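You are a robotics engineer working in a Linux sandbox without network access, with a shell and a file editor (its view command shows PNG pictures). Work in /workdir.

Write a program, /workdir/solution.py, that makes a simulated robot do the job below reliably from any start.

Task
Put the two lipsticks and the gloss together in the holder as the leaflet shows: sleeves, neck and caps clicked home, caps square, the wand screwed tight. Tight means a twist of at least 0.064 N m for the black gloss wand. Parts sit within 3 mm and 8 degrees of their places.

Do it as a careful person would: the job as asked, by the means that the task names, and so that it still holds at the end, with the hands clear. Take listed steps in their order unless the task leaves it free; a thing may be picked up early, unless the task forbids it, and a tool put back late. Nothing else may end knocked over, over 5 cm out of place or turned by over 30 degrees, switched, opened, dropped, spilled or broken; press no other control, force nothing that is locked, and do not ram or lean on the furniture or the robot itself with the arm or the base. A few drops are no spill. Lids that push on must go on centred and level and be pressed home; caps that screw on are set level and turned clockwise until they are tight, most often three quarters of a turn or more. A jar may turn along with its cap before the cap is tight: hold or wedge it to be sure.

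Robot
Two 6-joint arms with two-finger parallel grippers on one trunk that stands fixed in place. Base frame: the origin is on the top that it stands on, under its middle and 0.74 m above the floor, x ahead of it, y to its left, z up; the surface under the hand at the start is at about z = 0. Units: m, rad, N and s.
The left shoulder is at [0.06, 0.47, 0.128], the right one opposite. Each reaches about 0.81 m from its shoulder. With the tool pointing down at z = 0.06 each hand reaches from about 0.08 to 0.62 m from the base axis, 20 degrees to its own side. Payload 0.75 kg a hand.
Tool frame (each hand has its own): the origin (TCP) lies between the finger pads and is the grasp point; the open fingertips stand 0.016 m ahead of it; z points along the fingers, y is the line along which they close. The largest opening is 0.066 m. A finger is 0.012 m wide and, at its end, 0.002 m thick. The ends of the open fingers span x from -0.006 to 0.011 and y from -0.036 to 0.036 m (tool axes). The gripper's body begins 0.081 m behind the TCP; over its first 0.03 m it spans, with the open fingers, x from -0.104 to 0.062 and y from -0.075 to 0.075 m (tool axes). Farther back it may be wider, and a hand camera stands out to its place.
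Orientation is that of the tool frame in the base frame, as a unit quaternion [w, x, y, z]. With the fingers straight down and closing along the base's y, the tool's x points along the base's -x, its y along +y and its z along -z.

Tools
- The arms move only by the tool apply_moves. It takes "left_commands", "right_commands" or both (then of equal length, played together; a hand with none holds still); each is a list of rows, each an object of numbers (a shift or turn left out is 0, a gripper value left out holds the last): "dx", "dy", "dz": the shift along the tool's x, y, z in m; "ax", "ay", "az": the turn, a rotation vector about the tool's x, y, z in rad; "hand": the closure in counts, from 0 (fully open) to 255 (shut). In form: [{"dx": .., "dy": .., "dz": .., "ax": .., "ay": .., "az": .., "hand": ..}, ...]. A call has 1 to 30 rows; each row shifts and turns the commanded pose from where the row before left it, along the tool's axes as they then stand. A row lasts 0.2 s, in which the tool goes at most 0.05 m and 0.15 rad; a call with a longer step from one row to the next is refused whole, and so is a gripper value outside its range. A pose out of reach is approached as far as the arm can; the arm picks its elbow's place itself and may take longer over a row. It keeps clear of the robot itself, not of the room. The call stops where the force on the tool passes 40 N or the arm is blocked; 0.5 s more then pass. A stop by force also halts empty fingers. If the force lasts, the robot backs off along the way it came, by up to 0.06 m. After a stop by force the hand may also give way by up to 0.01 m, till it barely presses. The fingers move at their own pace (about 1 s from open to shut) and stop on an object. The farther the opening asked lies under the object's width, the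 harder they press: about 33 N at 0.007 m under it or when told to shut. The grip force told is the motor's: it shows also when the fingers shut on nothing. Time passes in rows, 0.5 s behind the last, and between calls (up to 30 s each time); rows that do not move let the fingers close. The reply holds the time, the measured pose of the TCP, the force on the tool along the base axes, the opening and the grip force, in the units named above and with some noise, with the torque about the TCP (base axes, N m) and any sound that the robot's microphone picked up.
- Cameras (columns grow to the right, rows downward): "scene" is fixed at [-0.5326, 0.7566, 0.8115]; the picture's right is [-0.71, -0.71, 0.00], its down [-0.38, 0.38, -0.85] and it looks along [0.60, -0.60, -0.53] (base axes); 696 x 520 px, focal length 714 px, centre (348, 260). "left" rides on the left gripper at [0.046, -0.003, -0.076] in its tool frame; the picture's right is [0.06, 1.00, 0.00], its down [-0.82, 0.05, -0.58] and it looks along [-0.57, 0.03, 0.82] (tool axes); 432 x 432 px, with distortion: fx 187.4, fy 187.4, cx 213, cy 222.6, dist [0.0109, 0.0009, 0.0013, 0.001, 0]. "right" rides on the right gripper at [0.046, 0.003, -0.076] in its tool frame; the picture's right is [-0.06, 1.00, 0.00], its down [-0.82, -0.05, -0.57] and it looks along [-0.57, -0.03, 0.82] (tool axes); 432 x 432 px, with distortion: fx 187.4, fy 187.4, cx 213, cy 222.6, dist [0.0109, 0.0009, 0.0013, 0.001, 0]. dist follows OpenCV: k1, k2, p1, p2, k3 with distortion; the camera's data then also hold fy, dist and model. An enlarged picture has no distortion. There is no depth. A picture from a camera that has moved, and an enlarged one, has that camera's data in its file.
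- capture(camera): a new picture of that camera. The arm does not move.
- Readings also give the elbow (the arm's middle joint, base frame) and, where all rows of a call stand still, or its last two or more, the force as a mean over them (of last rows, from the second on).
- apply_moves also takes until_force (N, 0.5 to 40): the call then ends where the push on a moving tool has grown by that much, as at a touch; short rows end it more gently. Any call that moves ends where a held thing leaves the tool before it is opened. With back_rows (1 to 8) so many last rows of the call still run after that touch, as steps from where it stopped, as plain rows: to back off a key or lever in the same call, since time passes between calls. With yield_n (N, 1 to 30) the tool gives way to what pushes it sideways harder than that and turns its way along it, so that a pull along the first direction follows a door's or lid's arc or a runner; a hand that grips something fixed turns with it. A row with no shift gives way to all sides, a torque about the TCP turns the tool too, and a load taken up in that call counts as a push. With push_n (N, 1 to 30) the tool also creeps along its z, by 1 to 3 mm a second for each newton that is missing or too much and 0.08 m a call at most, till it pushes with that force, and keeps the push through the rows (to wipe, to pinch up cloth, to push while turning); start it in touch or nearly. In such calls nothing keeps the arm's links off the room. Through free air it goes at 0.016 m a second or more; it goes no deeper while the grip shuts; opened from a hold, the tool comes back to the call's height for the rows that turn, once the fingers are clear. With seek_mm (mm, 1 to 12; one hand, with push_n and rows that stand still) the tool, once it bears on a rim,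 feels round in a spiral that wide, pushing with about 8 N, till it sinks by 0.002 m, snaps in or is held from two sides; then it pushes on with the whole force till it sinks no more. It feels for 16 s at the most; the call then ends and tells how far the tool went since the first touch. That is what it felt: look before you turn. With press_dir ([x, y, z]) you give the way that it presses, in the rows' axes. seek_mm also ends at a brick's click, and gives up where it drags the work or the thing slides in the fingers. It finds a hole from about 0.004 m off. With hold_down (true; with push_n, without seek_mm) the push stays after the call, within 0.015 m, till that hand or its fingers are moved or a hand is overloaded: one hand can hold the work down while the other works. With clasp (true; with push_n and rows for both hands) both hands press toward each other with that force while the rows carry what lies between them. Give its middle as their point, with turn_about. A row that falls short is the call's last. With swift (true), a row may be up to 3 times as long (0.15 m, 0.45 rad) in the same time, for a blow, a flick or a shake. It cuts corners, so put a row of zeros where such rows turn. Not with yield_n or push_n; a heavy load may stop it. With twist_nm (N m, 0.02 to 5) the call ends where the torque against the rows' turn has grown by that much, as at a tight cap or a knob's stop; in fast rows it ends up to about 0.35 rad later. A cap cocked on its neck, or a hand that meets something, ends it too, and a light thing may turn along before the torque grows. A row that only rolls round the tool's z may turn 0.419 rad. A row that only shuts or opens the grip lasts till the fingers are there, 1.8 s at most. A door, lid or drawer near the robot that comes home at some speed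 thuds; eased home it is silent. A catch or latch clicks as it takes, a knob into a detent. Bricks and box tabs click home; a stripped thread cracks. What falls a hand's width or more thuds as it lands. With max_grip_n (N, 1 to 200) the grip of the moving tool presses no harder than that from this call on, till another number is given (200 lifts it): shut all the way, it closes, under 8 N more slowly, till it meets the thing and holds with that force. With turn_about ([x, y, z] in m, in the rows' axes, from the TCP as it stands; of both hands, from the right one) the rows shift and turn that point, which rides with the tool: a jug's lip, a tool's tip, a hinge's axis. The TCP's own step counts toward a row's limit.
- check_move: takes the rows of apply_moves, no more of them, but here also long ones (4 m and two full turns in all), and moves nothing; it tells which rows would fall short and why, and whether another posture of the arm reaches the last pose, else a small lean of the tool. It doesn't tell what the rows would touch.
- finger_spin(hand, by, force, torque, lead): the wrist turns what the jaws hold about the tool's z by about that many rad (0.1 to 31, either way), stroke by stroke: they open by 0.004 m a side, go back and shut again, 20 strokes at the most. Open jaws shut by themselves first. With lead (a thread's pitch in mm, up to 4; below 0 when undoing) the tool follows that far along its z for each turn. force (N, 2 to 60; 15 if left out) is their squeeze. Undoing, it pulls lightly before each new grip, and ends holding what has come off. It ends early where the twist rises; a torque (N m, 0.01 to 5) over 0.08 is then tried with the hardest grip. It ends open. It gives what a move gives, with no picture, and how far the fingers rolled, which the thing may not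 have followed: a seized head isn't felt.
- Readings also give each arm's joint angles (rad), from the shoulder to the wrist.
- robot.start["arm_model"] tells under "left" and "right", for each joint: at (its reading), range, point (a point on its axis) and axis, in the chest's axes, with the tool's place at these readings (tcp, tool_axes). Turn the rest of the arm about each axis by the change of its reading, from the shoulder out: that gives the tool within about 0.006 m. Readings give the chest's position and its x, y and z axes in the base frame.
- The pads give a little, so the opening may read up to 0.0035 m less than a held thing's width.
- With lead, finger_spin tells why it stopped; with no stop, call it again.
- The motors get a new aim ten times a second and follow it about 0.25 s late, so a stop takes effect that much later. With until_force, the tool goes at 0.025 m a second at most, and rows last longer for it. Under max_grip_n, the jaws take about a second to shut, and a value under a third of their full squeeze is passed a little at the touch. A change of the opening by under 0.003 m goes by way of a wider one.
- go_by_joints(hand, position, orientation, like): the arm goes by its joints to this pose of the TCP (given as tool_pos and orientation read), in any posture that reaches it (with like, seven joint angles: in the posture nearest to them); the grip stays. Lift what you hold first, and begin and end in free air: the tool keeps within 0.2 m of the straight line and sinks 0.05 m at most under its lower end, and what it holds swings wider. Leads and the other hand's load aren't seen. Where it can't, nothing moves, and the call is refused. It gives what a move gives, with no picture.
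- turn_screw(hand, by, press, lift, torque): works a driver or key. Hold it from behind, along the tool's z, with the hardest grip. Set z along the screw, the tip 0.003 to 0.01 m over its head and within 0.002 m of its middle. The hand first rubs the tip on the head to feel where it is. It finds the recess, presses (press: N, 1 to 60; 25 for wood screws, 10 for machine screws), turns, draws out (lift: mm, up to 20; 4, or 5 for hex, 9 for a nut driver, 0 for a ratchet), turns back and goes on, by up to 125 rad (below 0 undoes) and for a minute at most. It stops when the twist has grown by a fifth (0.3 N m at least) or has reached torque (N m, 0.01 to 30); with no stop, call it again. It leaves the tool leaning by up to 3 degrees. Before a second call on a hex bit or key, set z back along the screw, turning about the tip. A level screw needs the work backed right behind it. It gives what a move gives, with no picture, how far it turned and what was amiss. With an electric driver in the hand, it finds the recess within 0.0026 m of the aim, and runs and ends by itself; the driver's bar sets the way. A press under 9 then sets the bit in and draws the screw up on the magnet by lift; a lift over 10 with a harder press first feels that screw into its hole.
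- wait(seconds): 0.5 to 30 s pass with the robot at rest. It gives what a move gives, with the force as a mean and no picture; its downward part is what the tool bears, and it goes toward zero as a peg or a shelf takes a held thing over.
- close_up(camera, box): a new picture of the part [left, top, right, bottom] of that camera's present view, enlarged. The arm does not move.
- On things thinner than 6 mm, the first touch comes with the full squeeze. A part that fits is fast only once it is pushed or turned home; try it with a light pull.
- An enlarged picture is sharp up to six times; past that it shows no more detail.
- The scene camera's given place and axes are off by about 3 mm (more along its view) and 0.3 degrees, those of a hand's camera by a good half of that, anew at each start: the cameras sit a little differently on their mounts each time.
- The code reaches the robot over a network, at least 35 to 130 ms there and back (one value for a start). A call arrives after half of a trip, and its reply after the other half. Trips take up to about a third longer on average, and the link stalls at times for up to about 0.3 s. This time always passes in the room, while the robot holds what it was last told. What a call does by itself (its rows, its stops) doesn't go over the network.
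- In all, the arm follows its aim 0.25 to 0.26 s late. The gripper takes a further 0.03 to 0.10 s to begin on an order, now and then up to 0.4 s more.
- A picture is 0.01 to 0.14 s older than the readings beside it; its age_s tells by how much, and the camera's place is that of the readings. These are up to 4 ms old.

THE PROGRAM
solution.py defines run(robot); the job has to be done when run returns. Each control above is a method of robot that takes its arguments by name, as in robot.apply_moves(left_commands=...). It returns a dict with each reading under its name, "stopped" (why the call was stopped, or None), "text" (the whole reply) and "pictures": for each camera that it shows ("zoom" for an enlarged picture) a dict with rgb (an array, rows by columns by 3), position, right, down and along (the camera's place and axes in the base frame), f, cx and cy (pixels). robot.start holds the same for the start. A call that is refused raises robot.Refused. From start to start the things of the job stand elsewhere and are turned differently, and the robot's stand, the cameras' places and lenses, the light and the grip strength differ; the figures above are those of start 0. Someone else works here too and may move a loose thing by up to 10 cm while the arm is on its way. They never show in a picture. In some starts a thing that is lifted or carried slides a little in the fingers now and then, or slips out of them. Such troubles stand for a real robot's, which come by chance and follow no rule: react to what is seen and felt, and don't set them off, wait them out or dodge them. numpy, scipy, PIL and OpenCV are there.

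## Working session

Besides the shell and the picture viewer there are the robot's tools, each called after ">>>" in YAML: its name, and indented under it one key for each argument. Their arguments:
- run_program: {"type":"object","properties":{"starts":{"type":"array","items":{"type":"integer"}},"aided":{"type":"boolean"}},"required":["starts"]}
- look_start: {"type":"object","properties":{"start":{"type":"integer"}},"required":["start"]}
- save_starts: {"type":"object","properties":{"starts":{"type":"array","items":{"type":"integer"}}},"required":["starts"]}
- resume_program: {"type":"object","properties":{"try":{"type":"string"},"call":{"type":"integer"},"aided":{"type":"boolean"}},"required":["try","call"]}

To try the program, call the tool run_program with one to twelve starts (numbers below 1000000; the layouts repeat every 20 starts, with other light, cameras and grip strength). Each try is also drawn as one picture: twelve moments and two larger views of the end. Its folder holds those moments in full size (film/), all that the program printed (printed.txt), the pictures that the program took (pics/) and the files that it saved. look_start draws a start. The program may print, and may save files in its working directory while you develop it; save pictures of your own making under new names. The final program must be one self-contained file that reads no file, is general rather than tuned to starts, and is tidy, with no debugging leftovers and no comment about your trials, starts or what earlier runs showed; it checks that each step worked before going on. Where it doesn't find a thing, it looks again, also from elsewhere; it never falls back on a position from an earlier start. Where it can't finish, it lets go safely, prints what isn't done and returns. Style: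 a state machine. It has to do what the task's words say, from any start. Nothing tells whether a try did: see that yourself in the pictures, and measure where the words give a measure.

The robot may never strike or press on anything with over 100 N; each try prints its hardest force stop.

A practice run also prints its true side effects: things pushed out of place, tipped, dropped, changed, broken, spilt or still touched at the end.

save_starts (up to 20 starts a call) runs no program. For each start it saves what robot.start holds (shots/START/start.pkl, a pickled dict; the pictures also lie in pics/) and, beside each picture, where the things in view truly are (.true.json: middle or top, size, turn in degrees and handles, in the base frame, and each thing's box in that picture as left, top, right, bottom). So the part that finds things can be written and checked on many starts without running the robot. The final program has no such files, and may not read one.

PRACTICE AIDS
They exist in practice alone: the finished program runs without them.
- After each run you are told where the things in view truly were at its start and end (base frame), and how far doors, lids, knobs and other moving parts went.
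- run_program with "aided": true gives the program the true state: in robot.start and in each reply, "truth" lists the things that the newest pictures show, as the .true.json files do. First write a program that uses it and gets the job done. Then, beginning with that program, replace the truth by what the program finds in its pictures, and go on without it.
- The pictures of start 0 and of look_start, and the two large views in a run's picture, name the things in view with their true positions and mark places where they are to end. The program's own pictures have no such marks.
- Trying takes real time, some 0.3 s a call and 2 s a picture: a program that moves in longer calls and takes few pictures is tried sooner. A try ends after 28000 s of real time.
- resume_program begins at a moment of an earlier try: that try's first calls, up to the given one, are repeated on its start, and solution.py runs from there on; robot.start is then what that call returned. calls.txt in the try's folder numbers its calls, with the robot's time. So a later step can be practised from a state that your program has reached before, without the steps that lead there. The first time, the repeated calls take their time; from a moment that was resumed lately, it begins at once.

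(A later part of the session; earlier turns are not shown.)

```bash
cd /workdir; cat src/a_geometry.py src/b_shapes.py src/b_solids.py
```

```text
"""Puts the two lipsticks and the gloss together in their holder.

The hands' cameras calibrate both arms against the work board and find the parts by fitting
models of them to edges and colours. A state machine then takes the parts in the leaflet's order:
it looks, plans a grasp, picks, stands a part up or passes it on where needed, inserts it and
checks the result.
"""
import copy
import itertools
import re
from collections import Counter
from dataclasses import dataclass, field
from functools import cached_property

import cv2
import numpy as np
from scipy import ndimage
from scipy.spatial.transform import Rotation

MM = 1e-3
DEG = np.pi / 180
UP = np.array([0.0, 0.0, 1.0])


# ---------------------------------------------------------------------------- poses

def unit(v):
    return v / np.maximum(np.linalg.norm(v, axis=-1, keepdims=True), 1e-12)


def turn(vector):
    """The rotation matrix of a rotation vector."""
    return cv2.Rodrigues(np.asarray(vector, float))[0]


def turn_vector(R):
    return Rotation.from_matrix(R).as_rotvec()


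def about_axis(angle, first, second):
    R = np.tile(np.eye(3), np.shape(angle) + (1, 1))
    R[..., first, first] = R[..., second, second] = np.cos(angle)
    R[..., second, first] = np.sin(angle)
    R[..., first, second] = -R[..., second, first]
    return R


def about_z(angle):
    return about_axis(angle, 0, 1)


def about_y(angle):
    return about_axis(angle, 2, 0)


def pose(position=(0, 0, 0), R=np.eye(3)):
    """A pose, or a stack of them."""
    T = np.tile(np.eye(4), np.broadcast_shapes(np.shape(position)[:-1], R.shape[:-2]) + (1, 1))
    T[..., :3, 3], T[..., :3, :3] = position, R
    return T


def inverse(T):
    return np.linalg.inv(T)


def carry(T, points):
    return np.asarray(points) @ T[:3, :3].T + T[:3, 3]


def carry_each(poses, points):
    """The points under each of a stack of poses."""
    return points @ poses[:, :3, :3].transpose(0, 2, 1) + poses[:, None, :3, 3]


def nudged(T, step):
    """The pose shifted and turned along its own axes by six numbers."""
    return T @ pose(step[:3], turn(step[3:6]))


def shifted(T, shift):
    return pose(T[:3, 3] + shift, T[:3, :3])


def between(A, B, share):
    swing = turn_vector(A[:3, :3].T @ B[:3, :3])
    return pose(A[:3, 3] + share * (B[:3, 3] - A[:3, 3]), A[:3, :3] @ turn(share * swing))


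def flat_pose(x, y, yaw):
    return pose((x, y, 0), about_z(yaw))


def distance(A, B):
    return np.linalg.norm(A[:3, 3] - B[:3, 3])


def angle_between(a, b):
    return np.arccos(np.clip(a @ b, -1, 1))


def wrapped(angle, period=2 * np.pi):
    return (angle + period / 2) % period - period / 2


def tool_axes(heading, tilt=0.0):
    """Fingers down, the camera looking along the heading; a tilt swings the fingers that way."""
    return about_z(heading) @ about_y(np.pi - tilt)


# ---------------------------------------------------------------------------- arm geometry

UPPER_ARM, FOREARM, HAND_LENGTH, ELBOW_CRANK = 0.3059, 0.3, 0.1998, 0.196
JOINT_LOW = np.array([-2.0, -1.6, 0.5, -2.4, 0.3, -2.9])
JOINT_HIGH = np.array([2.6, 1.15, 2.9, 2.4, 2.12, 2.9])


class Linkage:
    """Waist, shoulder, elbow, forearm roll, wrist pitch and wrist roll of one arm."""

    def __init__(self, shoulder):
        self.shoulder = np.asarray(shoulder)
        self.sense = -np.sign(shoulder[1])

    def links(self, q):
        """The elbow, the wrist, the forearm's axes and the tool's axes, for joint angles or a stack of them."""
        q = np.moveaxis(q, -1, 0)
        waist = about_z(self.sense * q[0])
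        forearm = waist @ about_y(q[1] + q[2])
        elbow = self.shoulder + UPPER_ARM * (waist @ about_y(q[1] + ELBOW_CRANK))[..., 2]
        tool = forearm @ about_z(self.sense * q[3]) @ about_y(q[4]) @ about_z(self.sense * q[5])
        return elbow, elbow + FOREARM * forearm[..., 2], forearm, tool

    def tool(self, q):
        _, wrist, _, axes = self.links(q)
        return pose(wrist + HAND_LENGTH * axes[..., 2], axes)

    def joints(self, T):
        """The joint angles for a tool pose or a stack of them; out of reach, those of the stretched arm."""
        x, y, z = np.moveaxis(T[..., :3, 3] - HAND_LENGTH * T[..., :3, 2] - self.shoulder, -1, 0)
        span, azimuth, lean = np.sqrt(x * x + y * y + z * z), np.arctan2(y, x), np.arctan2(np.hypot(x, y), z)
        excess = UPPER_ARM ** 2 - FOREARM ** 2
        upper = lean - np.arccos(np.clip((span ** 2 + excess) / (2 * UPPER_ARM * span), -1, 1)) - ELBOW_CRANK
        fore = lean + np.arccos(np.clip((span ** 2 - excess) / (2 * FOREARM * span), -1, 1))
        M = about_y(-fore) @ about_z(-azimuth) @ T[..., :3, :3]
        return np.stack([self.sense * azimuth, upper, fore - upper,
                         self.sense * np.arctan2(M[..., 1, 2], M[..., 0, 2]), np.arccos(np.clip(M[..., 2, 2], -1, 1)),
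                         self.sense * np.arctan2(M[..., 2, 1], -M[..., 2, 0])], -1)

    def torques(self, q, point, force):
        """The joint torques that a force at a point of the hand makes."""
        elbow, wrist, forearm, tool = self.links(q)
        pitch_axis = (forearm @ about_z(self.sense * q[3]))[:, 1]
        axes = np.array([self.sense * UP, forearm[:, 1], forearm[:, 1],
                         self.sense * forearm[:, 2], pitch_axis, self.sense * tool[:, 2]])
        origins = np.array([self.shoulder, self.shoulder, elbow, wrist, wrist, wrist])
        return (np.cross(point - origins, force) * axes).sum(1)

    def weight(self, q):
        """The joint torques of the arm's own weight."""
        elbow, wrist, forearm, tool = self.links(q)
        outward = np.cross(forearm[:, 1], UP)
        load = self.torques(q, wrist + tool @ (-0.01, 0, 0.075), -8.8 * UP)
        load[1:3] += 1.0 * forearm[:, 2] @ outward
        load[1] += 11.6 * (elbow - self.shoulder) @ outward
        return load


# ---------------------------------------------------------------------------- shapes

GREEN_INSIDE, GREEN_OUTSIDE, PAPER_INSIDE = (-1, 1, 0), (1, -1, 0), (-0.6, 0, 1)
BRIGHT_INSIDE, DARK_INSIDE, RED_INSIDE = (0.3, 0.1, 0.2), (-0.2, -0.2, -0.2), (1, -0.5, -0.5)


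def rectangle_edges(x, y, z, size_x, size_y, step, corner, contrast):
    """Rows of point, tangent and contrast round a level rectangle; lengths in mm."""
    rows = []
    for nx, ny in ((1, 0), (0, 1), (-1, 0), (0, -1)):
        half = (size_y if nx else size_x) / 2 - corner
        for s in np.linspace(-half, half, max(2, int(2 * half / step) + 1)):
            point = (x + nx * size_x / 2 - ny * s, y + ny * size_y / 2 + nx * s, z)
            rows.append([*np.multiply(point, MM), -ny, nx, 0, *contrast])
    return rows


def circle_edges(x, y, z, radius, contrast):
    return [[(x + radius * np.cos(a)) * MM, (y + radius * np.sin(a)) * MM, z * MM,
             -np.sin(a), np.cos(a), 0, *contrast] for a in np.arange(12) * np.pi / 6]


class Drawing:
    """Fixed edges with a known change of colour across them; the first rows are the bold ones."""

    def __init__(self, bold, fine=()):
        self.rows = np.array([*bold, *fine], float)
        self.bold = len(bold)

    def edges(self, eye, coarse):
        rows = self.rows[:self.bold] if coarse else self.rows
        return rows[:, :3], rows[:, 3:6], rows[:, 6:]


def block(x, y, top, size_x, size_y):
    """A box that stands on the table, as its pose and half sizes; lengths in mm."""
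    return pose(np.array([x, y, top / 2]) * MM), np.array([size_x, size_y, top]) * MM / 2


BOX_CORNERS = np.array(list(itertools.product((-1, 1), repeat=3)))
BOARD_TOP, HOLDER_TOP = 8 * MM, 30 * MM
BOARD_SLAB = block(0, 0, 8, 240, 540)
BOARD_BLOCKS = [block(0, 182, 24, 34, 116), block(-75, -182, 24, 34, 116), block(5, -152, 24, 30, 30),
                block(80, -215, 70, 28, 28)]
BOARD = Drawing(
    rectangle_edges(0, 0, 7.2, 240, 539.8, 10, 15, GREEN_INSIDE)
    + rectangle_edges(0, 182, 24, 34.1, 116, 6, 4, BRIGHT_INSIDE)
    + rectangle_edges(-75, -182, 24, 34.1, 116, 6, 4, BRIGHT_INSIDE)
    + rectangle_edges(5, -152, 24, 30.1, 30.1, 6, 4, BRIGHT_INSIDE),
    [row for x, y, radius in ((0, 153, 8.45), (0, 211, 8.45), (-75, -153, 6.6), (-75, -211, 6.6), (5, -152, 6.6))
     for row in circle_edges(x, y, 24, radius, DARK_INSIDE)])

HOLDER_ON_BOARD = np.array([-10 * MM, 0, 0])
HOLDER_BLOCK = block(0, 0, 30, 70, 184)
HOLDER_LABELS = pose(np.array([-25, 0, 30]) * MM), np.array([7, 83, 0]) * MM
POCKET_PITCH = 58
HOLDER = Drawing(
    rectangle_edges(0, 0, 30, 70, 184.2, 4, 4, GREEN_OUTSIDE),
    [row for k, mouth in ((1, 24.1), (0, 24.1), (-1, 21.3))
     for row in rectangle_edges(0, k * POCKET_PITCH, 30, mouth, mouth, 5, 4, DARK_INSIDE)
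     + rectangle_edges(-25, k * POCKET_PITCH, 30, 13.2, 47.4, 3, 2, RED_INSIDE)])

LEAFLET_WIDTH, LEAFLET_HEIGHT, LEAFLET_LEAN = 420 * MM, 265 * MM, 0.51
LEAFLET_SLOPE = np.array([LEAFLET_LEAN, 0, 1])
LEAFLET = Drawing(
    [[2 * MM, y, 2 * MM, 0, -1, 0, *PAPER_INSIDE] for y in np.linspace(-0.2, 0.2, 41)]
    + [[*(z * LEAFLET_SLOPE + (0, side * LEAFLET_WIDTH / 2, 0)), *(-side * unit(LEAFLET_SLOPE)), *PAPER_INSIDE]
       for z in np.linspace(0.006, 0.06, 10) for side in (1, -1)])

FINGER_TIP = np.array([3.6, 0, 16]) * MM
FULL_OPENING = 66 * MM


def finger_section(back, opening):
    """The corners of the +y finger's section, that many mm behind its tip: outer, then inner."""
    near, far = 8.5 + 0.2 * back, -1.3 - 0.36 * back
    inner, outer = 0.1 * back, min(2.25 + 0.44 * back, 25)
    corners = np.array([[near, outer], [far, outer], [far, inner], [near, inner]])
    return np.c_[corners, np.full(4, 16 - back)] * MM + (0, opening / 2, 0)


def finger_drawing(opening):
    """The fingertips' outline as the hand's own camera sees it."""
    tip, root = finger_section(0, opening), finger_section(24, opening)
    rows = []
    for start, end, count in ((root[0], tip[0], 10), (tip[3], tip[2], 5), (tip[2], root[2], 10)):
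        for share in np.linspace(0.15, 0.85, count):
            point, tangent = start + share * (end - start), unit(end - start)
            rows.append([*point, *tangent, *DARK_INSIDE])
            rows.append([*point * (1, -1, 1), *tangent * (-1, 1, -1), *DARK_INSIDE])
    return Drawing(rows)


class Solid:
    """A part's shape: sections (bottom, top, width) along z from its foot, in mm, square or round.

    bores are the widths and heights of its openings, slant is the slope of a cut top,
    ridges are the heights of a thread's turns, and lying are the tilts at which it rests on its side.
    """

    def __init__(self, sections, square=False, bores=(), slant=0.0, ridges=(), lying=(90,)):
        self.sections = np.array(sections, float) * MM
        self.square, self.slant, self.rests = square, slant, np.array([0, 180, *lying]) * DEG
        self.length, self.width = self.sections[:, 1].max(), self.sections[:, 2].max()
        rows = [[*(self.sections[-1, 2] / 2 * out + z * MM * UP), *np.cross(UP, out), *out, *out, 3 * MM, 0.5]
                for z in ridges for out in compass(12)]
        self.texture, flanks = len(rows), []
        for bottom, top, width in self.sections:
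            rows += (self.box_rows if square else self.rim_rows)(bottom, top, width / 2)
            heights, step = spaced(bottom, top - slant * width / 2, 5 * MM)
            flanks += [(z, width / 2, side, step) for z in heights for side in (1, -1) if not square]
        for width, z in np.reshape(bores, (-1, 2)) * MM:
            radius, facing = width / 2, UP if z > 0 else -UP
            rows += [[*(radius * out + z * UP), *np.cross(UP, out), *facing, *facing, radius * np.pi / 6, 2.2]
                     for out in compass(12)]
        self.rows, self.flanks = np.array(rows), np.array(flanks).reshape(-1, 4)
        self.skin, self.hull = self.surface(4 * MM), self.surface(12 * MM)
        self.core = np.array([0.3 * width * out + z * UP for bottom, top, width in self.sections if width > 8 * MM
                              for z in spaced(bottom, top - slant * width / 2, 12 * MM)[0] for out in compass(4)])
        self.middle = (self.core[0, 2] + self.core[-1, 2]) / 2 * UP

    @staticmethod
    def box_rows(bottom, top, half):
        """Rows of point, tangent, both faces' normals, length and weight as an inner edge."""
        rows = []
        for out in compass(4):
            along = np.cross(UP, out)
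            places, step = spaced(-half + MM, half - MM, 5 * MM)
            rows += [[*((half - EDGE_ROUNDING) * out + s * along + (z - EDGE_ROUNDING * facing) * UP), *along, *out,
                      *(facing * UP), step, 0.4] for s in places for z, facing in ((bottom, -1), (top, 1))]
            heights, step = spaced(bottom + MM, top - MM, 6 * MM)
            rows += [[*((half - EDGE_ROUNDING) * (out + along) + z * UP), *UP, *out, *along, step, 0.3] for z in heights]
        return rows

    def rim_rows(self, bottom, top, radius):
        rows = []
        for out in compass(12):
            along = np.cross(UP, out)
            rows.append([*(radius * out + bottom * UP), *along, *out, *-UP, radius * np.pi / 6, 0.5])
            rows.append([*(radius * out + (top + self.slant * radius * (out[0] - 1)) * UP),
                         *unit(along + self.slant * along[0] * UP), *out, *unit(UP - (self.slant, 0, 0)),
                         radius * np.pi / 6, 0.5])
        return rows

    def above(self, height):
        """The same solid, showing only above that height on its axis."""
        upper = copy.copy(self)
        upper.rows, upper.core = self.rows[self.rows[:, 2] > height], self.core[self.core[:, 2] > height]
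        upper.flanks = self.flanks[self.flanks[:, 0] > height]
        return upper

    def outline(self, eyes):
        """For eyes in the part's frame: the edges' points, tangents and seen lengths, and which are outline."""
        count = len(eyes)
        sight = unit(eyes[:, None] - self.rows[:, :3])
        first, second = (sight * self.rows[:, 6:9]).sum(2), (sight * self.rows[:, 9:12]).sum(2)
        inner = np.minimum(first, second) > 0
        weights = np.clip(8 * np.maximum(first, second), 0, 1) * np.where(inner, self.rows[:, 13], 1)
        weights *= self.rows[:, 12] * np.sqrt(1.0001 - (sight * self.rows[:, 3:6]).sum(2) ** 2)
        points, tangents = (np.broadcast_to(self.rows[:, k:k + 3], sight.shape) for k in (0, 3))
        if not self.square:
            z, radius, side, step = self.flanks.T
            reach = np.maximum(np.hypot(eyes[:, :1], eyes[:, 1:2]), radius)
            bearing = np.arctan2(eyes[:, 1:2], eyes[:, :1]) + side * np.arccos(radius / reach)
            flank = np.stack([radius * np.cos(bearing), radius * np.sin(bearing), np.tile(z, (count, 1))], 2)
            points = np.concatenate([points, flank], 1)
            tangents = np.concatenate([tangents, np.broadcast_to(UP, flank.shape)], 1)
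            weights = np.c_[weights, step * (reach - radius) / np.hypot(reach, eyes[:, 2:] - z)]
            inner = np.c_[inner, np.zeros(flank.shape[:2], bool)]
        if len(self.sections) > 1:
            ray = eyes[:, None] - points
            for bottom, top, width in self.sections:
                for level in (bottom, top):
                    share = (level - points[..., 2:]) / (ray[..., 2:] + 1e-9)
                    across = np.linalg.norm((points + share * ray)[..., :2], axis=2)
                    weights *= (share[..., 0] < 1e-4) | (across > width / 2 - 0.4 * MM)
        return points, tangents, weights, ~inner

    def edges(self, eye, coarse):
        points, tangents, weights, outer = (a[0] for a in self.outline(eye[None]))
        seen = (weights > 0.7 * MM) & (outer | (not coarse))
        seen[:self.texture] = False
        return points[seen], tangents[seen], None

    def surface(self, step):
        """Points all over the surface, about that far apart."""
        points = []
        for bottom, top, width in self.sections:
            ring = compass(8 * int(np.pi * width / step / 8 + 1)) * width / 2
            if self.square:
                ring *= width / 2 / np.abs(ring).max(1, keepdims=True)
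            tops = top + self.slant * (ring[:, :1] - width / 2)
            points += [ring + (bottom + share * (tops - bottom)) * UP
                       for share in np.linspace(0, 1, int((top - bottom) / step) + 2)]
            points += [ring[::2] / 2 + z * UP for z in (bottom, top - self.slant * width / 2)]
        return np.vstack(points)

    def clearance(self, points):
        """How far points in the part's frame lie outside it."""
        side = np.abs(points[..., :2]).max(-1) if self.square else np.linalg.norm(points[..., :2], axis=-1)
        gaps = []
        for bottom, top, width in self.sections:
            a, b = side - width / 2, np.abs(points[..., 2] - (bottom + top) / 2) - (top - bottom) / 2
            gaps.append(np.hypot(np.maximum(a, 0), np.maximum(b, 0)) + np.minimum(np.maximum(a, b), 0))
        return np.min(gaps, 0)


def spaced(low, high, step):
    """The middles of equal pieces of a range, and their length."""
    count = max(2, round((high - low) / step))
    return low + (np.arange(count) + 0.5) * (high - low) / count, (high - low) / count


def compass(count):
    angles = np.arange(count) * 2 * np.pi / count
    return np.stack([np.cos(angles), np.sin(angles), np.zeros(count)], 1)


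EDGE_ROUNDING = 0.2 * MM
CASE = Solid([(0, 24, 22)], square=True, bores=[(16.4, 24)])
TUBE = Solid([(0, 66, 19)], square=True, bores=[(12.9, 66)])
SLEEVE = Solid([(0, 48, 15.7)], bores=[(13.5, 48)])
BULLET = Solid([(0, 36, 11.8)], slant=0.62)
CAP = Solid([(0, 51, 22)], square=True, bores=[(17.5, 0)])
NECK = Solid([(0, 8, 12), (8, 12, 18), (12, 22, 12.4)], bores=[(6.6, 0), (7, 22)], ridges=(15, 17.5, 20),
             lying=(70, 90, 105))
WAND = Solid([(0, 10, 5), (10, 54, 3.4), (54, 88, 19)], lying=(83, 90))
```

```bash
cd /workdir; cat src/e_arm.py
```

```text
# ---------------------------------------------------------------------------- arms

SAG = np.array([0, 0.19, 0.12, 0.4, 0, 0]) * DEG  # per N m of the arm's weight
FRICTION = np.array([0.13, 0.4, 0.24, 0.08, 0.1, 0.12]) * DEG
LOAD_FRICTION = np.array([0, 0.07, 0, 0, 0, 0]) * DEG  # per N m
STIFFNESS = np.array([55, 265, 227, 10.4, 37, 10.4])  # N m per rad
FINE = np.array([0.05, 0.06, 0.06, 0.15, 0.15, 0.25]) * DEG
PICTURE_SIZE = 432


class Stopped(Exception):
    """The robot ended a move early."""


class Arm:
    """One arm, steered in true poses, with its joints' sag and friction allowed for."""

    def __init__(self, robot, name, calibration):
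        self.robot, self.name, self.calibration = robot, name, calibration
        model = robot.start["arm_model"][name]
        chest = np.array(robot.start["chest position"])
        self.linkage = Linkage(np.round(chest, 3) + model["point"][1])
        self.side = np.sign(self.linkage.shoulder[1])
        u, _, vt = np.linalg.svd(np.array(model["tool_axes"]).T)
        self.lens = View(robot.start["pictures"][name])
        self.mount = inverse(pose(chest + model["tcp"], u @ vt)) @ self.lens.pose
        self.trim = np.eye(4)  # what the last picture showed beyond the calibration
        self.sounds = []
        self.read(robot.start)
        self.aim = self.q.copy()

    def read(self, reply):
        w, *xyz = reply[f"{self.name}_orientation"]
        self.q = self.linkage.joints(pose(reply[f"{self.name}_tool_pos"], Rotation.from_quat([*xyz, w]).as_matrix()))
        self.opening = reply[f"{self.name}_width"]
        self.upward_force = reply[f"{self.name}_ft_force"][2]
        self.sounds += re.findall(r"snap|pop", str(reply.get("heard", "")))
        self.reply = reply
        if reply["stopped"]:
            self.aim = self.q.copy()

    @property
    def tool(self):
        return self.trim @ self.calibration.true_tool(self, self.q, self.calibration.errors(self))

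    @property
    def offsets(self):
        return self.calibration.errors(self)[:6]

    @property
    def camera_in_tool(self):
        return nudged(self.mount, self.calibration.errors(self)[10:])

    def joints(self, T):
        """The readings at which the tool truly has that pose."""
        q = self.linkage.joints(inverse(self.trim) @ T) - self.offsets
        q[1:5] -= self.calibration.errors(self)[6:10] * (self.linkage.weight(q)[1:5] - USUAL_LOAD)
        return q

    def rest_band(self, q):
        """The middle and half width of the range, off their aim, in which the joints come to rest."""
        load = self.linkage.weight(q)
        return SAG * load, FRICTION + LOAD_FRICTION * np.abs(load)

    def rows_to(self, aim):
        """The rows that take the commanded pose to that of these joint angles."""
        for count in itertools.count(int(np.abs(aim - self.aim).max() / 0.145) + 1):
            poses = self.linkage.tool(np.linspace(self.aim, aim, count + 1))
            steps = inverse(poses[:-1]) @ poses[1:]
            steps = np.c_[steps[:, :3, 3], turn_vector(steps[:, :3, :3])]
            if (np.linalg.norm(steps.reshape(-1, 2, 3), axis=2) < (0.049, 0.148)).all():
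                self.aim = aim
                return [dict(zip(("dx", "dy", "dz", "ax", "ay", "az"), step)) for step in steps.tolist()]

    def send(self, rows, **options):
        for k in range(0, len(rows), 30):
            self.read(self.robot.apply_moves(**{f"{self.name}_commands": rows[k:k + 30]}, **options))
            if self.reply["stopped"]:
                raise Stopped(self.reply["stopped"])

    def follow(self, path, learn=True):
        """Runs through a list of joint readings, and learns from where it ends."""
        rows, last, expected = [], self.q, self.q
        for q in path:
            sag, friction = self.rest_band(q)
            aim = q - sag + friction * np.clip((q - last) / (2 * FINE), -1, 1)
            expected = np.clip(expected, aim + sag - friction, aim + sag + friction)
            rows += self.rows_to(aim)
            last = q
        self.send(rows)
        if learn:
            self.aim = self.aim + 0.8 * (self.q - expected)

    def move(self, goal, step=0.012):
        """Goes to a pose in a straight line, easing in and out."""
        start = self.tool
        swing = np.linalg.norm(turn_vector(start[:3, :3].T @ goal[:3, :3]))
        count = int(1.5 * max(distance(start, goal) / step, swing / 0.12)) + 1
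        shares = (1 - np.cos(np.linspace(0, np.pi, count + 1)[1:])) / 2
        self.follow([self.joints(between(start, goal, share)) for share in shares])

    def eased(self, path, step=0.04):
        """Joint readings along a path, one for each row, easing in and out."""
        path = np.array(path)
        shifts = np.linalg.norm(np.diff(self.linkage.tool(path)[:, :3, 3], axis=0), axis=1)
        rows = np.r_[0, np.maximum(shifts / step, np.abs(np.diff(path, axis=0)).max(1) / 0.12).cumsum()]
        shares = np.linspace(0, 1, int(np.ceil(1.25 * rows[-1])) + 1)[1:]
        shares -= np.sin(2 * np.pi * shares) / (8 * np.pi)
        return np.stack([np.interp(shares * rows[-1], rows, column) for column in path.T], 1)

    def miss(self, goal, point):
        """How far a point of the hand, or one a finger's length from it, is off its place."""
        error = inverse(goal) @ self.tool
        return max(np.linalg.norm(carry(error, point) - point), 0.05 * np.linalg.norm(turn_vector(error[:3, :3])))

    def settle(self, goal, tolerance, point=FINGER_TIP, tries=4):
        """Corrects the pose in free air till a point of the hand is that near to its place."""
        for _ in range(tries):
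            if self.miss(goal, point) > tolerance:
                self.follow([self.joints(goal)])

    def press(self, point, force):
        """Adds a downward force at a point of the hand, without shifting the hand sideways."""
        self.send(self.rows_to(self.aim + self.linkage.torques(self.q, point, -force * UP) / STIFFNESS))

    def rest(self):
        """Takes the drive off the joints, so that they do not creep on."""
        self.follow([self.q], learn=False)

    def feel_for_hole(self):
        """Feels round on the rim that the held part bears on, and pushes it down where it sinks."""
        self.read(self.robot.apply_moves(**{f"{self.name}_commands": [{"dz": 0}] * 5}, push_n=12, seek_mm=3,
                                         press_dir=(-self.tool[2, :3]).tolist()))
        self.aim = self.q.copy()

    def spin(self, angle, torque, pitch):
        """Screws what is between the pads clockwise; how far the fingers rolled, and whether the twist ended it."""
        self.read(self.robot.finger_spin(hand=self.name, by=angle, force=20, torque=torque, lead=pitch))
        self.aim = self.q.copy()
        rolled = re.search(r"fingers rolled: *(-?[\d.]+)", self.reply["text"])
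        return float(rolled[1]) if rolled else 0.0, "twist" in str(self.reply["stopped"])

    def set_opening(self, opening):
        self.send([{"hand": int(round(255 * np.clip(1 - opening / FULL_OPENING, 0, 1)))}])

    def photograph(self, bodies, box=(0, 0, PICTURE_SIZE, PICTURE_SIZE)):
        """A view from the hand's camera, placed by the board where the bodies don't hide it."""
        view = View(self.robot.close_up(camera=self.name, box=[int(b) for b in box])["pictures"]["zoom"])
        return self.place_view(view, bodies)

    def place_view(self, view, bodies=()):
        q = self.linkage.joints(view.pose @ inverse(self.mount))
        view.agreement = self.calibration.update(self, view, q, bodies)
        view.board = self.calibration.board
        self.trim = view.pose @ inverse(self.calibration.true_tool(self, q, self.calibration.errors(self)) @ self.camera_in_tool)
        return view

    def look_at(self, points, bodies):
        """A whole view to place the hand by, then an enlarged one of some points, which it returns."""
        self.photograph(bodies)
        pixels = self.lens.pixels(carry(inverse(self.tool @ self.camera_in_tool), points))
        half = int(np.clip(np.ptp(pixels, axis=0).max() / 2 + 20, 60, 120))
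        middle = ((pixels.min(0) + pixels.max(0)) // 2).clip(half, PICTURE_SIZE - half)
        return self.photograph(bodies, (*(middle - half), *(middle + half)))
```

```bash
cd /workdir; cat src/z_job.py
```

```text
# ---------------------------------------------------------------------------- the job

SURVEY = (  # the camera's x and y from the board's middle, and its heading, for the left hand
    (-0.14, 0.17, 0), (0.0, 0.17, 0), (-0.05, 0.18, -90), (-0.05, 0.37, -90), (-0.30, 0.19, 0))
WIDER_SURVEY = ((-0.12, 0.35, 0), (0.05, 0.35, 0), (-0.05, 0.25, 90), (-0.17, 0.22, -130))
SURVEY_HEIGHT = 0.3
SURVEY_BOXES = ((0, 0, 228, 228), (204, 0, 432, 228))
PATIENCE = 14  # how often a state may come up for one part
PLAY = 2.5 * MM  # how far above its seat a part may seem to be
SNUG = 4.5 * MM  # within this of its seat, what holds a part up is its catch
THREAD_TURN, THREAD_TRAVEL, THREAD_PITCH = 12.3, 4 * MM, 2
TIGHT = 0.08  # N m


class Job:
    """The state machine. Each state is a method that returns the next one."""

    def __init__(self, robot):
        self.robot = robot
        self.calibration = Calibration()
        self.arms = [Arm(robot, name, self.calibration) for name in ("right", "left")]
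        self.scene = Scene(self.calibration, leaflet_parts())
        self.todo = list(self.scene.parts)
        self.arm = self.arms[-1]  # the arm at work
        self.move = None  # where its hand closes or opens next
        self.hold = None  # the part's pose in the tool frame while it is held
        self.clicked = False
        self.visits = Counter()

    @property
    def part(self):
        return self.todo[0]

    def run(self):
        state = self.orient
        while state:
            self.visits[state] += 1
            if self.visits[state] > PATIENCE:
                state = self.finish
            try:
                state = state()
            except (Stopped, self.robot.Refused) as trouble:
                print(f"Interrupted: {trouble}")
                state = None if state == self.finish else self.recover
        print(f"Not done: {', '.join(part.name for part in self.todo)}." if self.todo else "The set is together.")

    # ------------------------------------------------------------------------ states

    def orient(self):
        """Finds the board in the first pictures."""
        views = [arm.lens for arm in self.arms]
        for arm in self.arms:
            arm.lens.hide_fingers(arm.mount, arm.opening, 3 * MM)
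        self.calibration.place_board(find_board([*views, View(self.robot.start["pictures"]["scene"])]))
        for arm in self.arms:
            arm.place_view(arm.lens)
        self.scene.leaflet = self.calibration.board @ flat_pose(BOARD_SLAB[1][0] + 15 * MM, 0, 0)
        return self.survey

    def survey(self):
        """Photographs the table from above and finds all parts that are not yet home."""
        wide = self.visits[self.survey] > 1 and self.part.pose is None and self.visits[self.survey] % 2 == 0
        whole, enlarged = [], []
        for arm in self.arms:
            self.use(arm, FULL_OPENING)
            for x, y, heading in SURVEY + WIDER_SURVEY * wide:
                R = tool_axes(arm.side * heading * DEG, 10 * DEG)
                eye = carry(self.calibration.board, (x, arm.side * y, SURVEY_HEIGHT))
                self.travel(pose(eye - R @ arm.mount[:3, 3], R))
                whole.append(arm.photograph(self.bodies()))
                enlarged += [arm.photograph(self.bodies(), box) for box in SURVEY_BOXES]
        board = self.calibration.board
        for view in whole + enlarged:
            view.pose = board @ inverse(view.board) @ view.pose
        self.scene.find_leaflet(whole + enlarged)
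        for part in self.todo:
            part.put(None)
        wand, stand = self.todo[-1], board @ WAND_STAND
        score, T = in_socket(wand, stand, facing(enlarged, stand[:3, 3] + wand.solid.length * UP))
        wand.score = score
        if score > LEAST_LIKENESS[wand.colour]:
            wand.put(T, stand)
        low, high = ((-0.12, -0.52), (0.68, 0.52)) if wide else board[:2, 3] + ((-0.32, -0.42), (0.24, 0.42))
        search = Search(self.scene, enlarged, low, high)
        search.map_clutter()
        search.locate([part for part in self.todo if part.pose is None])
        return self.choose

    def choose(self):
        """Plans the next grasp, once it is known where the next part is and which way round."""
        if not self.todo:
            return self.finish
        if self.part.pose is None:
            return self.survey
        if self.part.rival is not None and self.visits[self.inspect] < 4:
            return self.inspect
        self.move = Planner(self.scene, self.arms, self.part).pick()
        return self.approach if self.move.arm else self.survey

    def inspect(self):
        """Looks at one end of the part from near."""
        part = self.part
        end = (part.pose, part.rival)[self.visits[self.inspect] % 2][:3, 2] * (1, 1, 0)
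        side = unit(end + 0.2 * unit((0, np.sign(part.middle[1]), 0) - part.middle * (1, 0, 0)))
        move = viewpoint(self.scene, self.arms, part, unit(side + 0.7 * UP))
        if move.arm:
            self.use(move.arm)
            self.travel(move.tool)
            view = self.look(part.hull)
            if not refind(self.scene, part, view):
                return self.survey
            place_part(self.scene, part, part.pose, [view, *part.views])
        return self.choose

    def approach(self):
        """Brings the open hand over the part and aims it by a fresh look."""
        part, move = self.part, self.move
        self.use(move.arm, move.opening)
        self.travel(move.hover)
        before = part.pose
        if not refind(self.scene, part, self.look(part.hull)):
            return self.survey
        move.tool = spun_like(part.solid, part.pose, before) @ inverse(before) @ move.tool
        return self.grasp

    def grasp(self):
        """Closes on the part, checks the width between the pads and lifts."""
        arm, part, move = self.arm, self.part, self.move
        if not self.reach_down(move):
            return self.withdraw
        hold = squared(part.solid, inverse(arm.tool) @ part.pose)
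        arm.set_opening(0)
        if not self.grips(hold):
            return self.withdraw
        seated = part.socket is not None and distance(part.socket, self.scene.seat(part)) < PLAY
        rise = (self.scene.floor(part.hull) - part.hull[:, 2]).max() + HOVER
        self.hold, self.origin = hold, part.pose
        part.put(None)
        if seated:
            return self.insert
        arm.move(backed_off(arm.tool, rise))
        return self.bring

    def bring(self):
        """Takes the part over its seat or over a free spot, and looks at how it lies in the hand."""
        arm, part = self.arm, self.part
        move, seating = Planner(self.scene, self.arms, part).place(arm, self.hold)
        if not move.arm:
            move = Move(0, arm, self.origin @ inverse(self.hold), self.move.opening, HOVER)
        self.move, planned = move, self.hold
        self.travel(move.hover)
        points = np.vstack([carry(arm.tool @ planned, part.solid.hull), carry(move.tool @ planned, part.depth * UP)])
        self.hold = seen_hold(part, planned, self.look(points), arm.camera_in_tool)
        if not self.grips(self.hold):
            return self.recover
        if distance(self.hold, planned) > 4 * MM or angle_between(self.hold[:3, 2], planned[:3, 2]) > 6 * DEG:
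            return self.bring
        move.tool = move.tool @ planned @ inverse(self.hold)
        return self.insert if seating else self.set_down

    def set_down(self):
        """Stands or lays the part on the free spot, to take it anew from there."""
        self.lower(self.move.tool, 0)
        self.part.put(self.scene.rested(self.part.solid, (self.move.tool @ self.hold)[None])[0])
        self.release()
        return self.choose if refind(self.scene, self.part, self.look(self.part.hull)) else self.survey

    def insert(self):
        """Lowers the part into its seat and presses it home till it clicks."""
        arm, part = self.arm, self.part
        seat = spun_like(part.solid, self.scene.seat(part), arm.tool @ self.hold)
        self.move.tool, self.move.rise = seat @ inverse(self.hold), part.depth + HOVER * 2 / 3
        arm.sounds.clear()
        gap = self.lower(self.move.tool, part.depth)
        if gap > SNUG and self.visits[self.insert] % 2 == 0:
            arm.feel_for_hole()
            gap = self.height_over(self.move.tool)
        if gap > SNUG:
            arm.rest()
            arm.move(self.move.hover)
            return self.bring
        for _ in range(7):
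            if part.solid in CLICKING and "snap" not in arm.sounds:
                arm.press((arm.tool @ self.hold)[:3, 3], 4)
        self.clicked = arm.sounds[-1:] == ["snap"]
        part.put(seat, seat)
        self.release()
        return self.check

    def check(self):
        """Looks whether the part stands in its seat."""
        part = self.part
        seen = refind(self.scene, part, self.look(part.hull))
        if self.clicked:
            part.put(part.socket, part.socket)
        elif not seen:
            return self.survey
        elif part.solid in CLICKING or part.pose[2, 3] > part.socket[2, 3] + PLAY:
            return self.choose
        return self.screw if part.solid is WAND else self.advance

    def screw(self):
        """Turns the wand clockwise till its twist has risen to the mark three times running."""
        part = self.part
        self.move = move = screwing_grasp(self.scene, self.arms, part)
        self.use(move.arm, move.opening)
        turned = tight = 0
        for _ in range(12):
            self.travel(move.hover)
            if not refind(self.scene, part, self.look(part.hull)):
                return self.survey
            move.tool[:3, 3] = carry(part.pose, SCREW_GRIP * UP)
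            if not self.reach_down(move):
                return self.withdraw
            self.arm.sounds.clear()
            angle, stopped = self.arm.spin(5.0, TIGHT, THREAD_PITCH)
            turned, tight = turned + angle, tight + 1 if stopped else 0
            self.arm.set_opening(move.opening)
            self.arm.move(backed_off(self.arm.tool, move.rise))
            if tight == 3:
                break
        return self.advance

    def advance(self):
        """Goes on to the next part."""
        self.todo.pop(0)
        self.visits.clear()
        self.clicked = False
        return self.choose

    def withdraw(self):
        """Backs off from a grasp that went wrong."""
        self.arm.rest()
        self.arm.set_opening(self.move.opening)
        self.arm.move(self.move.hover)
        return self.survey if self.visits[self.withdraw] % 2 == 0 else self.choose

    def recover(self):
        """Gets clear after a stop, with the part if it is still in the hand."""
        arm = self.arm
        arm.read(self.robot.wait(seconds=1))
        arm.aim = arm.q.copy()
        if self.hold is not None and not self.grips(self.hold):
            self.hold = None
            arm.set_opening(self.move.opening)
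        arm.move(backed_off(arm.tool, 2 * HOVER))
        return self.survey if self.hold is None else self.bring

    def finish(self):
        """Puts back what the hand holds and takes the hands away."""
        if self.hold is not None:
            self.move = Move(0, self.arm, self.origin @ inverse(self.hold), self.move.opening, 4 * HOVER)
            self.travel(self.move.hover)
            self.lower(self.move.tool, 0)
            self.release()
        self.park()

    # ------------------------------------------------------------------------ steps that the states share

    def bodies(self):
        held = [] if self.hold is None else [carry(self.arm.tool @ self.hold, self.part.solid.hull)]
        return held + [part.hull for part in self.scene.others()]

    def look(self, points):
        return self.arm.look_at(points, self.bodies())

    def travel(self, goal):
        load = () if self.hold is None else carry(self.hold, self.part.solid.hull)
        self.arm.follow(route(self.scene, self.arm, goal, load))

    def park(self):
        self.travel(pose((0.27, 0.45 * self.arm.side, 0.22), tool_axes(0)))

    def use(self, arm, opening=None):
        """Makes an arm the one at work, after the other has made way."""
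        if arm is not self.arm:
            self.park()
            self.arm = arm
        if opening is not None and abs(opening - arm.opening) > MM:
            arm.set_opening(opening)

    def reach_down(self, move):
        """Goes from above to a pose with the fingers open; false if something is in the way."""
        self.arm.settle(move.hover, 0.7 * MM)
        self.arm.move(move.tool, step=8 * MM)
        if self.arm.miss(move.tool, PAD) < 4 * MM:
            self.arm.settle(move.tool, 0.5 * MM, PAD, tries=3)
        return self.arm.miss(move.tool, PAD) < 2 * MM

    def grips(self, hold):
        return -2.5 * MM < self.arm.opening - held_width(self.part.solid, hold) < MM

    def height_over(self, goal):
        return (self.arm.tool @ self.hold - goal @ self.hold)[2, 3]

    def lower(self, goal, depth):
        """Lowers the held part toward a pose of the hand till it meets something; returns the height that is left."""
        arm, foot = self.arm, self.hold[:3, 3]
        start = shifted(goal, min(depth + 5 * MM, self.height_over(goal) + 7 * MM) * UP)
        arm.move(start, step=8 * MM)
        arm.settle(start, 0.3 * MM, foot)
        gap, forces, stalls = self.height_over(goal), [], 0
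        while gap > -1.5 * MM and stalls < 2 and "snap" not in arm.sounds:
            step = 2 * MM if gap > depth - 3 * MM or gap < 5 * MM else 4 * MM
            arm.follow([arm.joints(shifted(goal, (gap - step) * UP))])
            gap, before = self.height_over(goal), gap
            forces.append(arm.upward_force)
            stalls = stalls + 1 if before - gap < 0.3 * step else 0
            if forces[-1] > max(forces[:2]) + 5:
                break
        return gap

    def release(self):
        arm = self.arm
        arm.rest()
        arm.set_opening(self.move.opening)
        rise = carry(arm.tool @ self.hold, self.part.solid.hull)[:, 2].max() + HOVER - carry(arm.tool, FINGER_TIP)[2]
        self.hold = None
        arm.move(backed_off(arm.tool, rise))


def run(robot):
    Job(robot).run()
```

```bash
cd /workdir; cat src/c_vision.py src/d_calibration.py
```

```text
# ---------------------------------------------------------------------------- pictures

HUES = {  # lines through log(red / green), log(green / blue), once the board's green is at BOARD_HUE
    "ground": [(-0.2, 0.1), (0.12, 0.24), (0.19, 0.37)],
    "plain": [(0.0, 0.02), (0.04, 0.08)],
    "petal": [(0.22, 0.03), (0.42, 0.0), (0.62, -0.1)],
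    "garnet": [(0.72, 0.02), (0.9, -0.13), (1.8, -0.45)],
    "coral": [(0.42, 0.32), (0.62, 0.5), (0.95, 1.0)],
    "gold": [(0.0, 0.55), (0.3, 0.65), (0.42, 1.4)],
}
BOARD_HUE = np.array(HUES["ground"][0])
HUE_ORIGIN, HUE_STEP = -0.6, 0.02


def hue_tables():
    """For each named colour, how likely it is over a grid of hues."""
    grid = HUE_ORIGIN + HUE_STEP * np.stack(np.meshgrid(np.arange(120), np.arange(120)), -1)
    nearness = {}
    for name, line in HUES.items():
        points = np.vstack([np.linspace(a, b, 25) for a, b in itertools.pairwise(line)])
        gap = np.linalg.norm(grid[:, :, None] - points, axis=3).min(2)
        nearness[name] = (0.04 ** 2 + gap ** 2) ** -2
    return {name: (value / sum(nearness.values())).astype(np.float32) for name, value in nearness.items()}


HUE_TABLES = hue_tables()


class View:
    """A picture without distortion, with the pose of its camera."""

    def __init__(self, picture):
        self.focal = picture["f"]
        self.centre = np.array([picture["cx"], picture["cy"]]) - 0.5
        self.rgb = picture["rgb"]
        if picture.get("dist") is not None:
            lens = np.array([[self.focal, 0, self.centre[0]], [0, picture["fy"], self.centre[1]], [0, 0, 1]])
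            ideal = np.diag([self.focal, self.focal, 1.0])
            ideal[:2, 2] = self.centre
            self.rgb = cv2.undistort(self.rgb, lens, np.asarray(picture["dist"]), None, ideal)
        u, _, vt = np.linalg.svd(np.stack([picture["right"], picture["down"], picture["along"]], 1))
        self.pose = pose(picture["position"], u @ vt)
        self.size = np.array(self.rgb.shape[1::-1])
        self.image = cv2.GaussianBlur(self.rgb.astype(np.float32) / 128, (0, 0), 0.6)
        self.hidden = np.zeros(self.rgb.shape[:2], np.uint8)
        self.cast = np.zeros(2)

    @cached_property
    def hues(self):
        return -np.diff(np.log(self.image + 0.04), axis=2)

    @cached_property
    def colours(self):
        """For each named colour, how likely each pixel has it."""
        cells = ((self.hues - self.cast - HUE_ORIGIN) / HUE_STEP).astype(np.float32)
        colours = {name: cv2.remap(table, cells, None, cv2.INTER_LINEAR, borderMode=cv2.BORDER_REPLICATE)
                   for name, table in HUE_TABLES.items()}
        return dict(colours, black=colours["plain"] * np.clip(3 - 4 * self.image.mean(2), 0, 1))

    @cached_property
    def grain(self):
        return grain_of(self.image, 1.4)

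    def pixels(self, points):
        """Where points in the camera's frame show."""
        return self.centre + self.focal * points[..., :2] / np.maximum(points[..., 2:], 1e-3)

    def project(self, points):
        return self.pixels(carry(inverse(self.pose), points))

    def ray(self, pixel):
        return self.pose[:3, :3] @ np.append((pixel - self.centre) / self.focal, 1)

    def on_level(self, pixel, height):
        ray = self.ray(pixel)
        return self.pose[:3, 3] + ray * (height - self.pose[2, 3]) / min(ray[2], -1e-3)

    def shows(self, pixels, border=2):
        inside = ((pixels >= border) & (pixels < self.size - 1 - border)).all(-1)
        return inside & (sample(self.hidden, pixels, cv2.INTER_NEAREST) == 0)

    def cover(self, mask, corners):
        """Marks the pixels of a convex body."""
        seen = carry(inverse(self.pose), corners)
        seen = seen[seen[:, 2] > 0.02]
        if len(seen) > 2:
            cv2.fillConvexPoly(mask, cv2.convexHull(np.clip(self.pixels(seen), -8000, 8000).astype(np.int32)), 1)

    def hide_fingers(self, camera_in_tool, opening, margin, bodies=()):
        """Marks the pixels of the hand's own fingers, and of other bodies, as hidden."""
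        self.hidden[:] = 0
        for corners in bodies:
            self.cover(self.hidden, corners)
        to_camera = inverse(camera_in_tool)
        finger = np.vstack([finger_section(back, opening) for back in (0, 30, 52, 66)])
        root = np.array([[x, opening / 2 / MM + y, z] for x, z in ((33, -42), (33, -60), (-25, -70))
                         for y in (6, 60)]) * MM
        for points, mirror in itertools.product((finger, root), (1, -1)):
            seen = carry(to_camera, points * (1, mirror, 1))
            corners = np.clip(self.pixels(seen), -8000, 8000).astype(np.int32)
            cv2.fillConvexPoly(self.hidden, cv2.convexHull(corners), 1)
        width = 2 * int(margin * self.focal / 0.1 + 1.5) + 1
        self.hidden = cv2.dilate(self.hidden, cv2.getStructuringElement(cv2.MORPH_ELLIPSE, (width, width)))


def grain_of(image, blur):
    """The edges' strength, up to 1, as a vector at twice the angle of their normal."""
    image = np.sqrt(cv2.GaussianBlur(image, (0, 0), 0.5) + 0.03)
    x, y = cv2.Sobel(image, -1, 1, 0) / 8, cv2.Sobel(image, -1, 0, 1) / 8
    strength = (x * x + y * y).sum(2, keepdims=True) + 0.012 ** 2
    return cv2.GaussianBlur(np.stack([(x * x - y * y).sum(2), 2 * (x * y).sum(2)], 2) / strength, (0, 0), blur)


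def sample(image, pixels, method=cv2.INTER_LINEAR):
    """The image's values at an array of pixels."""
    flat = np.asarray(pixels, np.float32).reshape(-1, 2)
    grid = np.resize(flat, (len(flat) // 1024 + 1, 1024, 2)) if len(flat) else np.zeros((1, 1, 2), np.float32)
    values = cv2.remap(image, grid, None, method, borderMode=cv2.BORDER_REPLICATE)
    return values.reshape(-1, *image.shape[2:])[:len(flat)].reshape(np.shape(pixels)[:-1] + image.shape[2:])


class Match:
    """The edges of a shape, each tied to the best edge in the picture within reach pixels."""

    def __init__(self, view, shape, T, reach, masked=True):
        self.view = view
        points, tangents, contrast = shape.edges(inverse(T)[:3, 3], reach > 8)
        seen = carry(T, points)
        pixels = view.pixels(seen)
        inside = (seen[:, 2] > 0.03) & ((pixels > 3) & (pixels < view.size - 4)).all(1)
        if masked:
            inside &= view.shows(pixels)
        points, tangents, pixels = points[inside], tangents[inside], pixels[inside]
        along = unit(view.pixels(carry(T, points + MM * tangents)) - pixels)
        normals = np.stack([-along[:, 1], along[:, 0]], 1)
        steps = np.arange(-reach - 1, reach + 1.1, 0.5)
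        line = pixels[:, None] + steps[:, None] * normals[:, None]
        profile = sum(sample(view.image, line + k * along[:, None], cv2.INTER_CUBIC) for k in (-1, 0, 1)) / 3
        change = profile[:, :-4] - profile[:, 4:]
        strength = np.linalg.norm(change, axis=2) if contrast is None else (change * contrast[inside, None]).sum(2)
        peaks = (strength[:, 1:-1] >= strength[:, :-2]) & (strength[:, 1:-1] > strength[:, 2:])
        if masked:
            peaks &= view.shows(line[:, 3:-3])
        merit = peaks * strength[:, 1:-1] * np.exp(-0.5 * (steps[3:-3] / (0.8 * reach)) ** 2)
        best = merit.argmax(1) + 1
        before, peak, after = (strength[np.arange(len(best)), best + k] for k in (-1, 0, 1))
        offset = steps[best + 2] + 0.25 * (before - after) / np.minimum(before - 2 * peak + after, -1e-6)
        found = (merit.max(1) > 0.02) & (peak > 0.04)
        self.expected = len(points)
        self.points, self.normals = points[found], normals[found]
        self.targets = (pixels + offset[:, None] * normals)[found]

    def misses(self, T):
        return ((self.targets - self.view.pixels(carry(T, self.points))) * self.normals).sum(1)

    def agreement(self, T):
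        """The share of the expected edges that lie where the pose puts them."""
        return (np.abs(self.misses(T)) < 1.2).sum() / max(self.expected, 20)


def adjust(match, place, x, prior, reaches, noise=1.0):
    """Fits the numbers x so that the poses place(x) put the matched edges where they show.

    match(poses, reach) ties the edges to the picture; prior is the mean and information of x.
    Returns x, its information and each match's agreement.
    """
    mean, known = prior
    for reach in reaches:
        matches = match(place(x), reach)

        def misses(y):
            return np.concatenate([m.misses(T) for m, T in zip(matches, place(y))])

        miss = misses(x)
        slopes = np.stack([miss - misses(x + 1e-5 * e) for e in np.eye(len(x))], 1) / 1e-5
        step = np.zeros(len(x))
        for scale in (0.6, 0.35, 0.25, 0.25):
            weights = (1 + ((miss - slopes @ step) / (scale * reach)) ** 2) ** -2 / (noise * reach / 3) ** 2
            information = known + slopes.T @ (slopes * weights[:, None])
            step = np.linalg.solve(information, slopes.T @ (weights * miss) + known @ (mean - x))
        x = x + step
    return x, information, [m.agreement(T) for m, T in zip(matches, place(x))]


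def about_zero(*doubts):
    """A prior for adjust: numbers near zero, each with its doubt."""
    return np.zeros(len(doubts)), np.diag(np.array(doubts) ** -2.0)


def greenness(view):
    """1 on the board's green, -1 on other colours and 0 where it is too dark or hidden to tell."""
    red, green, blue = np.moveaxis(np.log(view.image + 0.05), 2, 0)
    lit = (view.image.max(2) > 0.42) & (view.hidden == 0)
    return (np.clip((green - red - 0.07) / 0.04, -1, 1) * lit).astype(np.float32)


def find_board(views):
    """The x, y and yaw at which the board best covers the green in the views."""
    cell = 4 * MM
    grid = np.stack(np.meshgrid(np.arange(-0.1, 0.75, cell), np.arange(-0.6, 0.6, cell), [BOARD_TOP],
                                indexing="ij"), -1)[:, :, 0]
    evidence = np.zeros(grid.shape[:2], np.float32)
    for view in views:
        pixels = view.project(grid)
        evidence += sample(greenness(view), pixels) * view.shows(pixels)
    span = np.arange(-75, 76) * cell
    local = np.stack(np.meshgrid(span[30:-30], span, [0], indexing="ij"), -1)[:, :, 0]
    best = (-np.inf,)
    for yaw in np.arange(-20, 21, 2) * DEG:
        turned = np.abs(local @ about_z(yaw))[..., :2]
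        on_board = (turned < BOARD_SLAB[1][:2]).all(-1) & (turned > HOLDER_BLOCK[1][:2]).any(-1)
        scores = cv2.matchTemplate(evidence, on_board.astype(np.float32), cv2.TM_CCORR)
        _, score, _, (column, row) = cv2.minMaxLoc(scores)
        best = max(best, (score, *grid[row + 45, column + 75, :2], yaw))
    return np.array(best[1:])


# ---------------------------------------------------------------------------- calibration

ARM_DOUBT = np.r_[np.array([1.2, 0.6, 0.8, 2.2, 1.5, 2.2]) * DEG,  # joint offsets
                  np.array([0.08, 0.3, 0.8, 0.8]) * DEG,  # bending per N m, shoulder to wrist
                  [1.6 * MM] * 3, [0.2 * DEG] * 3]  # the camera's seat
VIEW_DOUBT = np.r_[[0.35 * MM] * 3, [0.07 * DEG] * 3]
USUAL_LOAD = np.array([6.0, 3.6, 0, 0])
BOARD_SAMPLES = np.array(list(itertools.product(np.linspace(-0.11, 0.11, 8), np.linspace(-0.26, 0.26, 18), [BOARD_TOP])))


class Calibration:
    """A running estimate of the board's and the holder's places and of both arms' errors."""

    BOARD, HOLDER = np.arange(3), np.arange(3, 6)
    ARMS = {"left": np.arange(6, 22), "right": np.arange(22, 38)}

    def __init__(self):
        self.x = np.zeros(38)
        self.covariance = np.diag(np.r_[np.ones(6), ARM_DOUBT, ARM_DOUBT] ** 2)
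        self.greens = {name: [] for name in self.ARMS}

    @property
    def board(self):
        return flat_pose(*self.x[self.BOARD])

    @property
    def holder(self):
        return flat_pose(*self.x[self.HOLDER])

    def errors(self, arm):
        return self.x[self.ARMS[arm.name]]

    def place_board(self, place):
        """Starts anew from a rough place of the board, with the holder on it."""
        self.x[self.BOARD] = place
        self.x[self.HOLDER] = *carry(self.board, HOLDER_ON_BOARD)[:2], place[2]
        self.covariance[:6] = self.covariance[:, :6] = 0
        self.loosen(10 * MM)

    def loosen(self, shift):
        """Allows for a move of the board by about that much."""
        doubt = np.diag([shift, shift, shift / 0.25]) ** 2
        self.covariance[:6, :6] += np.kron([[1, 1], [1, 1.001]], doubt)

    @staticmethod
    def true_tool(arm, q, errors):
        bending = np.r_[0, errors[6:10] * (arm.linkage.weight(q)[1:5] - USUAL_LOAD), 0]
        return arm.linkage.tool(q + errors[:6] + bending)

    def update(self, arm, view, q, bodies):
        """Learns from a picture taken at the joint readings q and sets the view's pose.

        Returns how well the board's and the holder's edges agree with the picture.
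        """
        used = np.r_[self.BOARD, self.HOLDER, self.ARMS[arm.name]]
        mean = np.r_[self.x[used], np.zeros(6)]
        doubt = self.covariance[np.ix_(used, used)]
        known = np.diag(np.r_[np.zeros(len(used)), VIEW_DOUBT ** -2])
        known[:-6, :-6] = np.linalg.inv(doubt)
        shapes = (BOARD, HOLDER, finger_drawing(arm.opening))

        def camera(x):
            return nudged(self.true_tool(arm, q, x[6:22]) @ nudged(arm.mount, x[16:22]), x[22:])

        def place(x):
            seen = inverse(camera(x))
            return seen @ flat_pose(*x[:3]), seen @ flat_pose(*x[3:6]), inverse(nudged(arm.mount, x[16:22]))

        def match(poses, reach):
            return [Match(view, BOARD, poses[0], reach), Match(view, HOLDER, poses[1], reach),
                    Match(view, shapes[2], poses[2], min(reach, 8), masked=False)]

        def middle(x):
            return view.pixels(carry(place(x)[1], HOLDER_TOP * UP))

        slopes = np.stack([middle(mean + 1e-5 * e) - middle(mean) for e in np.eye(len(mean))], 1) / 1e-5
        spread = np.sqrt(np.trace(slopes @ np.linalg.solve(known, slopes.T)))
        reaches = [r for r in (30, 24, 18, 14, 10) if r < 3 * spread] + [7, 5, 4, 3, 3]
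        view.pose = camera(mean)
        view.hide_fingers(nudged(arm.mount, mean[16:22]), arm.opening, 2.5 * MM, bodies)
        x, information, agreement = adjust(match, place, mean, (mean, known), reaches)
        view.pose = camera(x)
        gain = self.covariance[:, used] @ known[:-6, :-6]
        self.x = self.x + gain @ (x - mean)[:-6]
        self.covariance -= gain @ (doubt - np.linalg.inv(information)[:-6, :-6]) @ gain.T
        view.hide_fingers(nudged(arm.mount, x[16:22]), arm.opening, 0.5 * MM)
        self.balance(view, self.greens[arm.name])
        return agreement

    def balance(self, view, greens):
        """Sets a view's colour cast from the board's green in that camera's pictures so far."""
        pixels = view.project(carry(self.board, BOARD_SAMPLES))
        pixels = pixels[view.shows(pixels) & (sample(greenness(view), pixels) > 0)]
        greens.extend(sample(view.hues, pixels))
        if greens:
            view.cast = np.median(greens, 0) - BOARD_HUE
```

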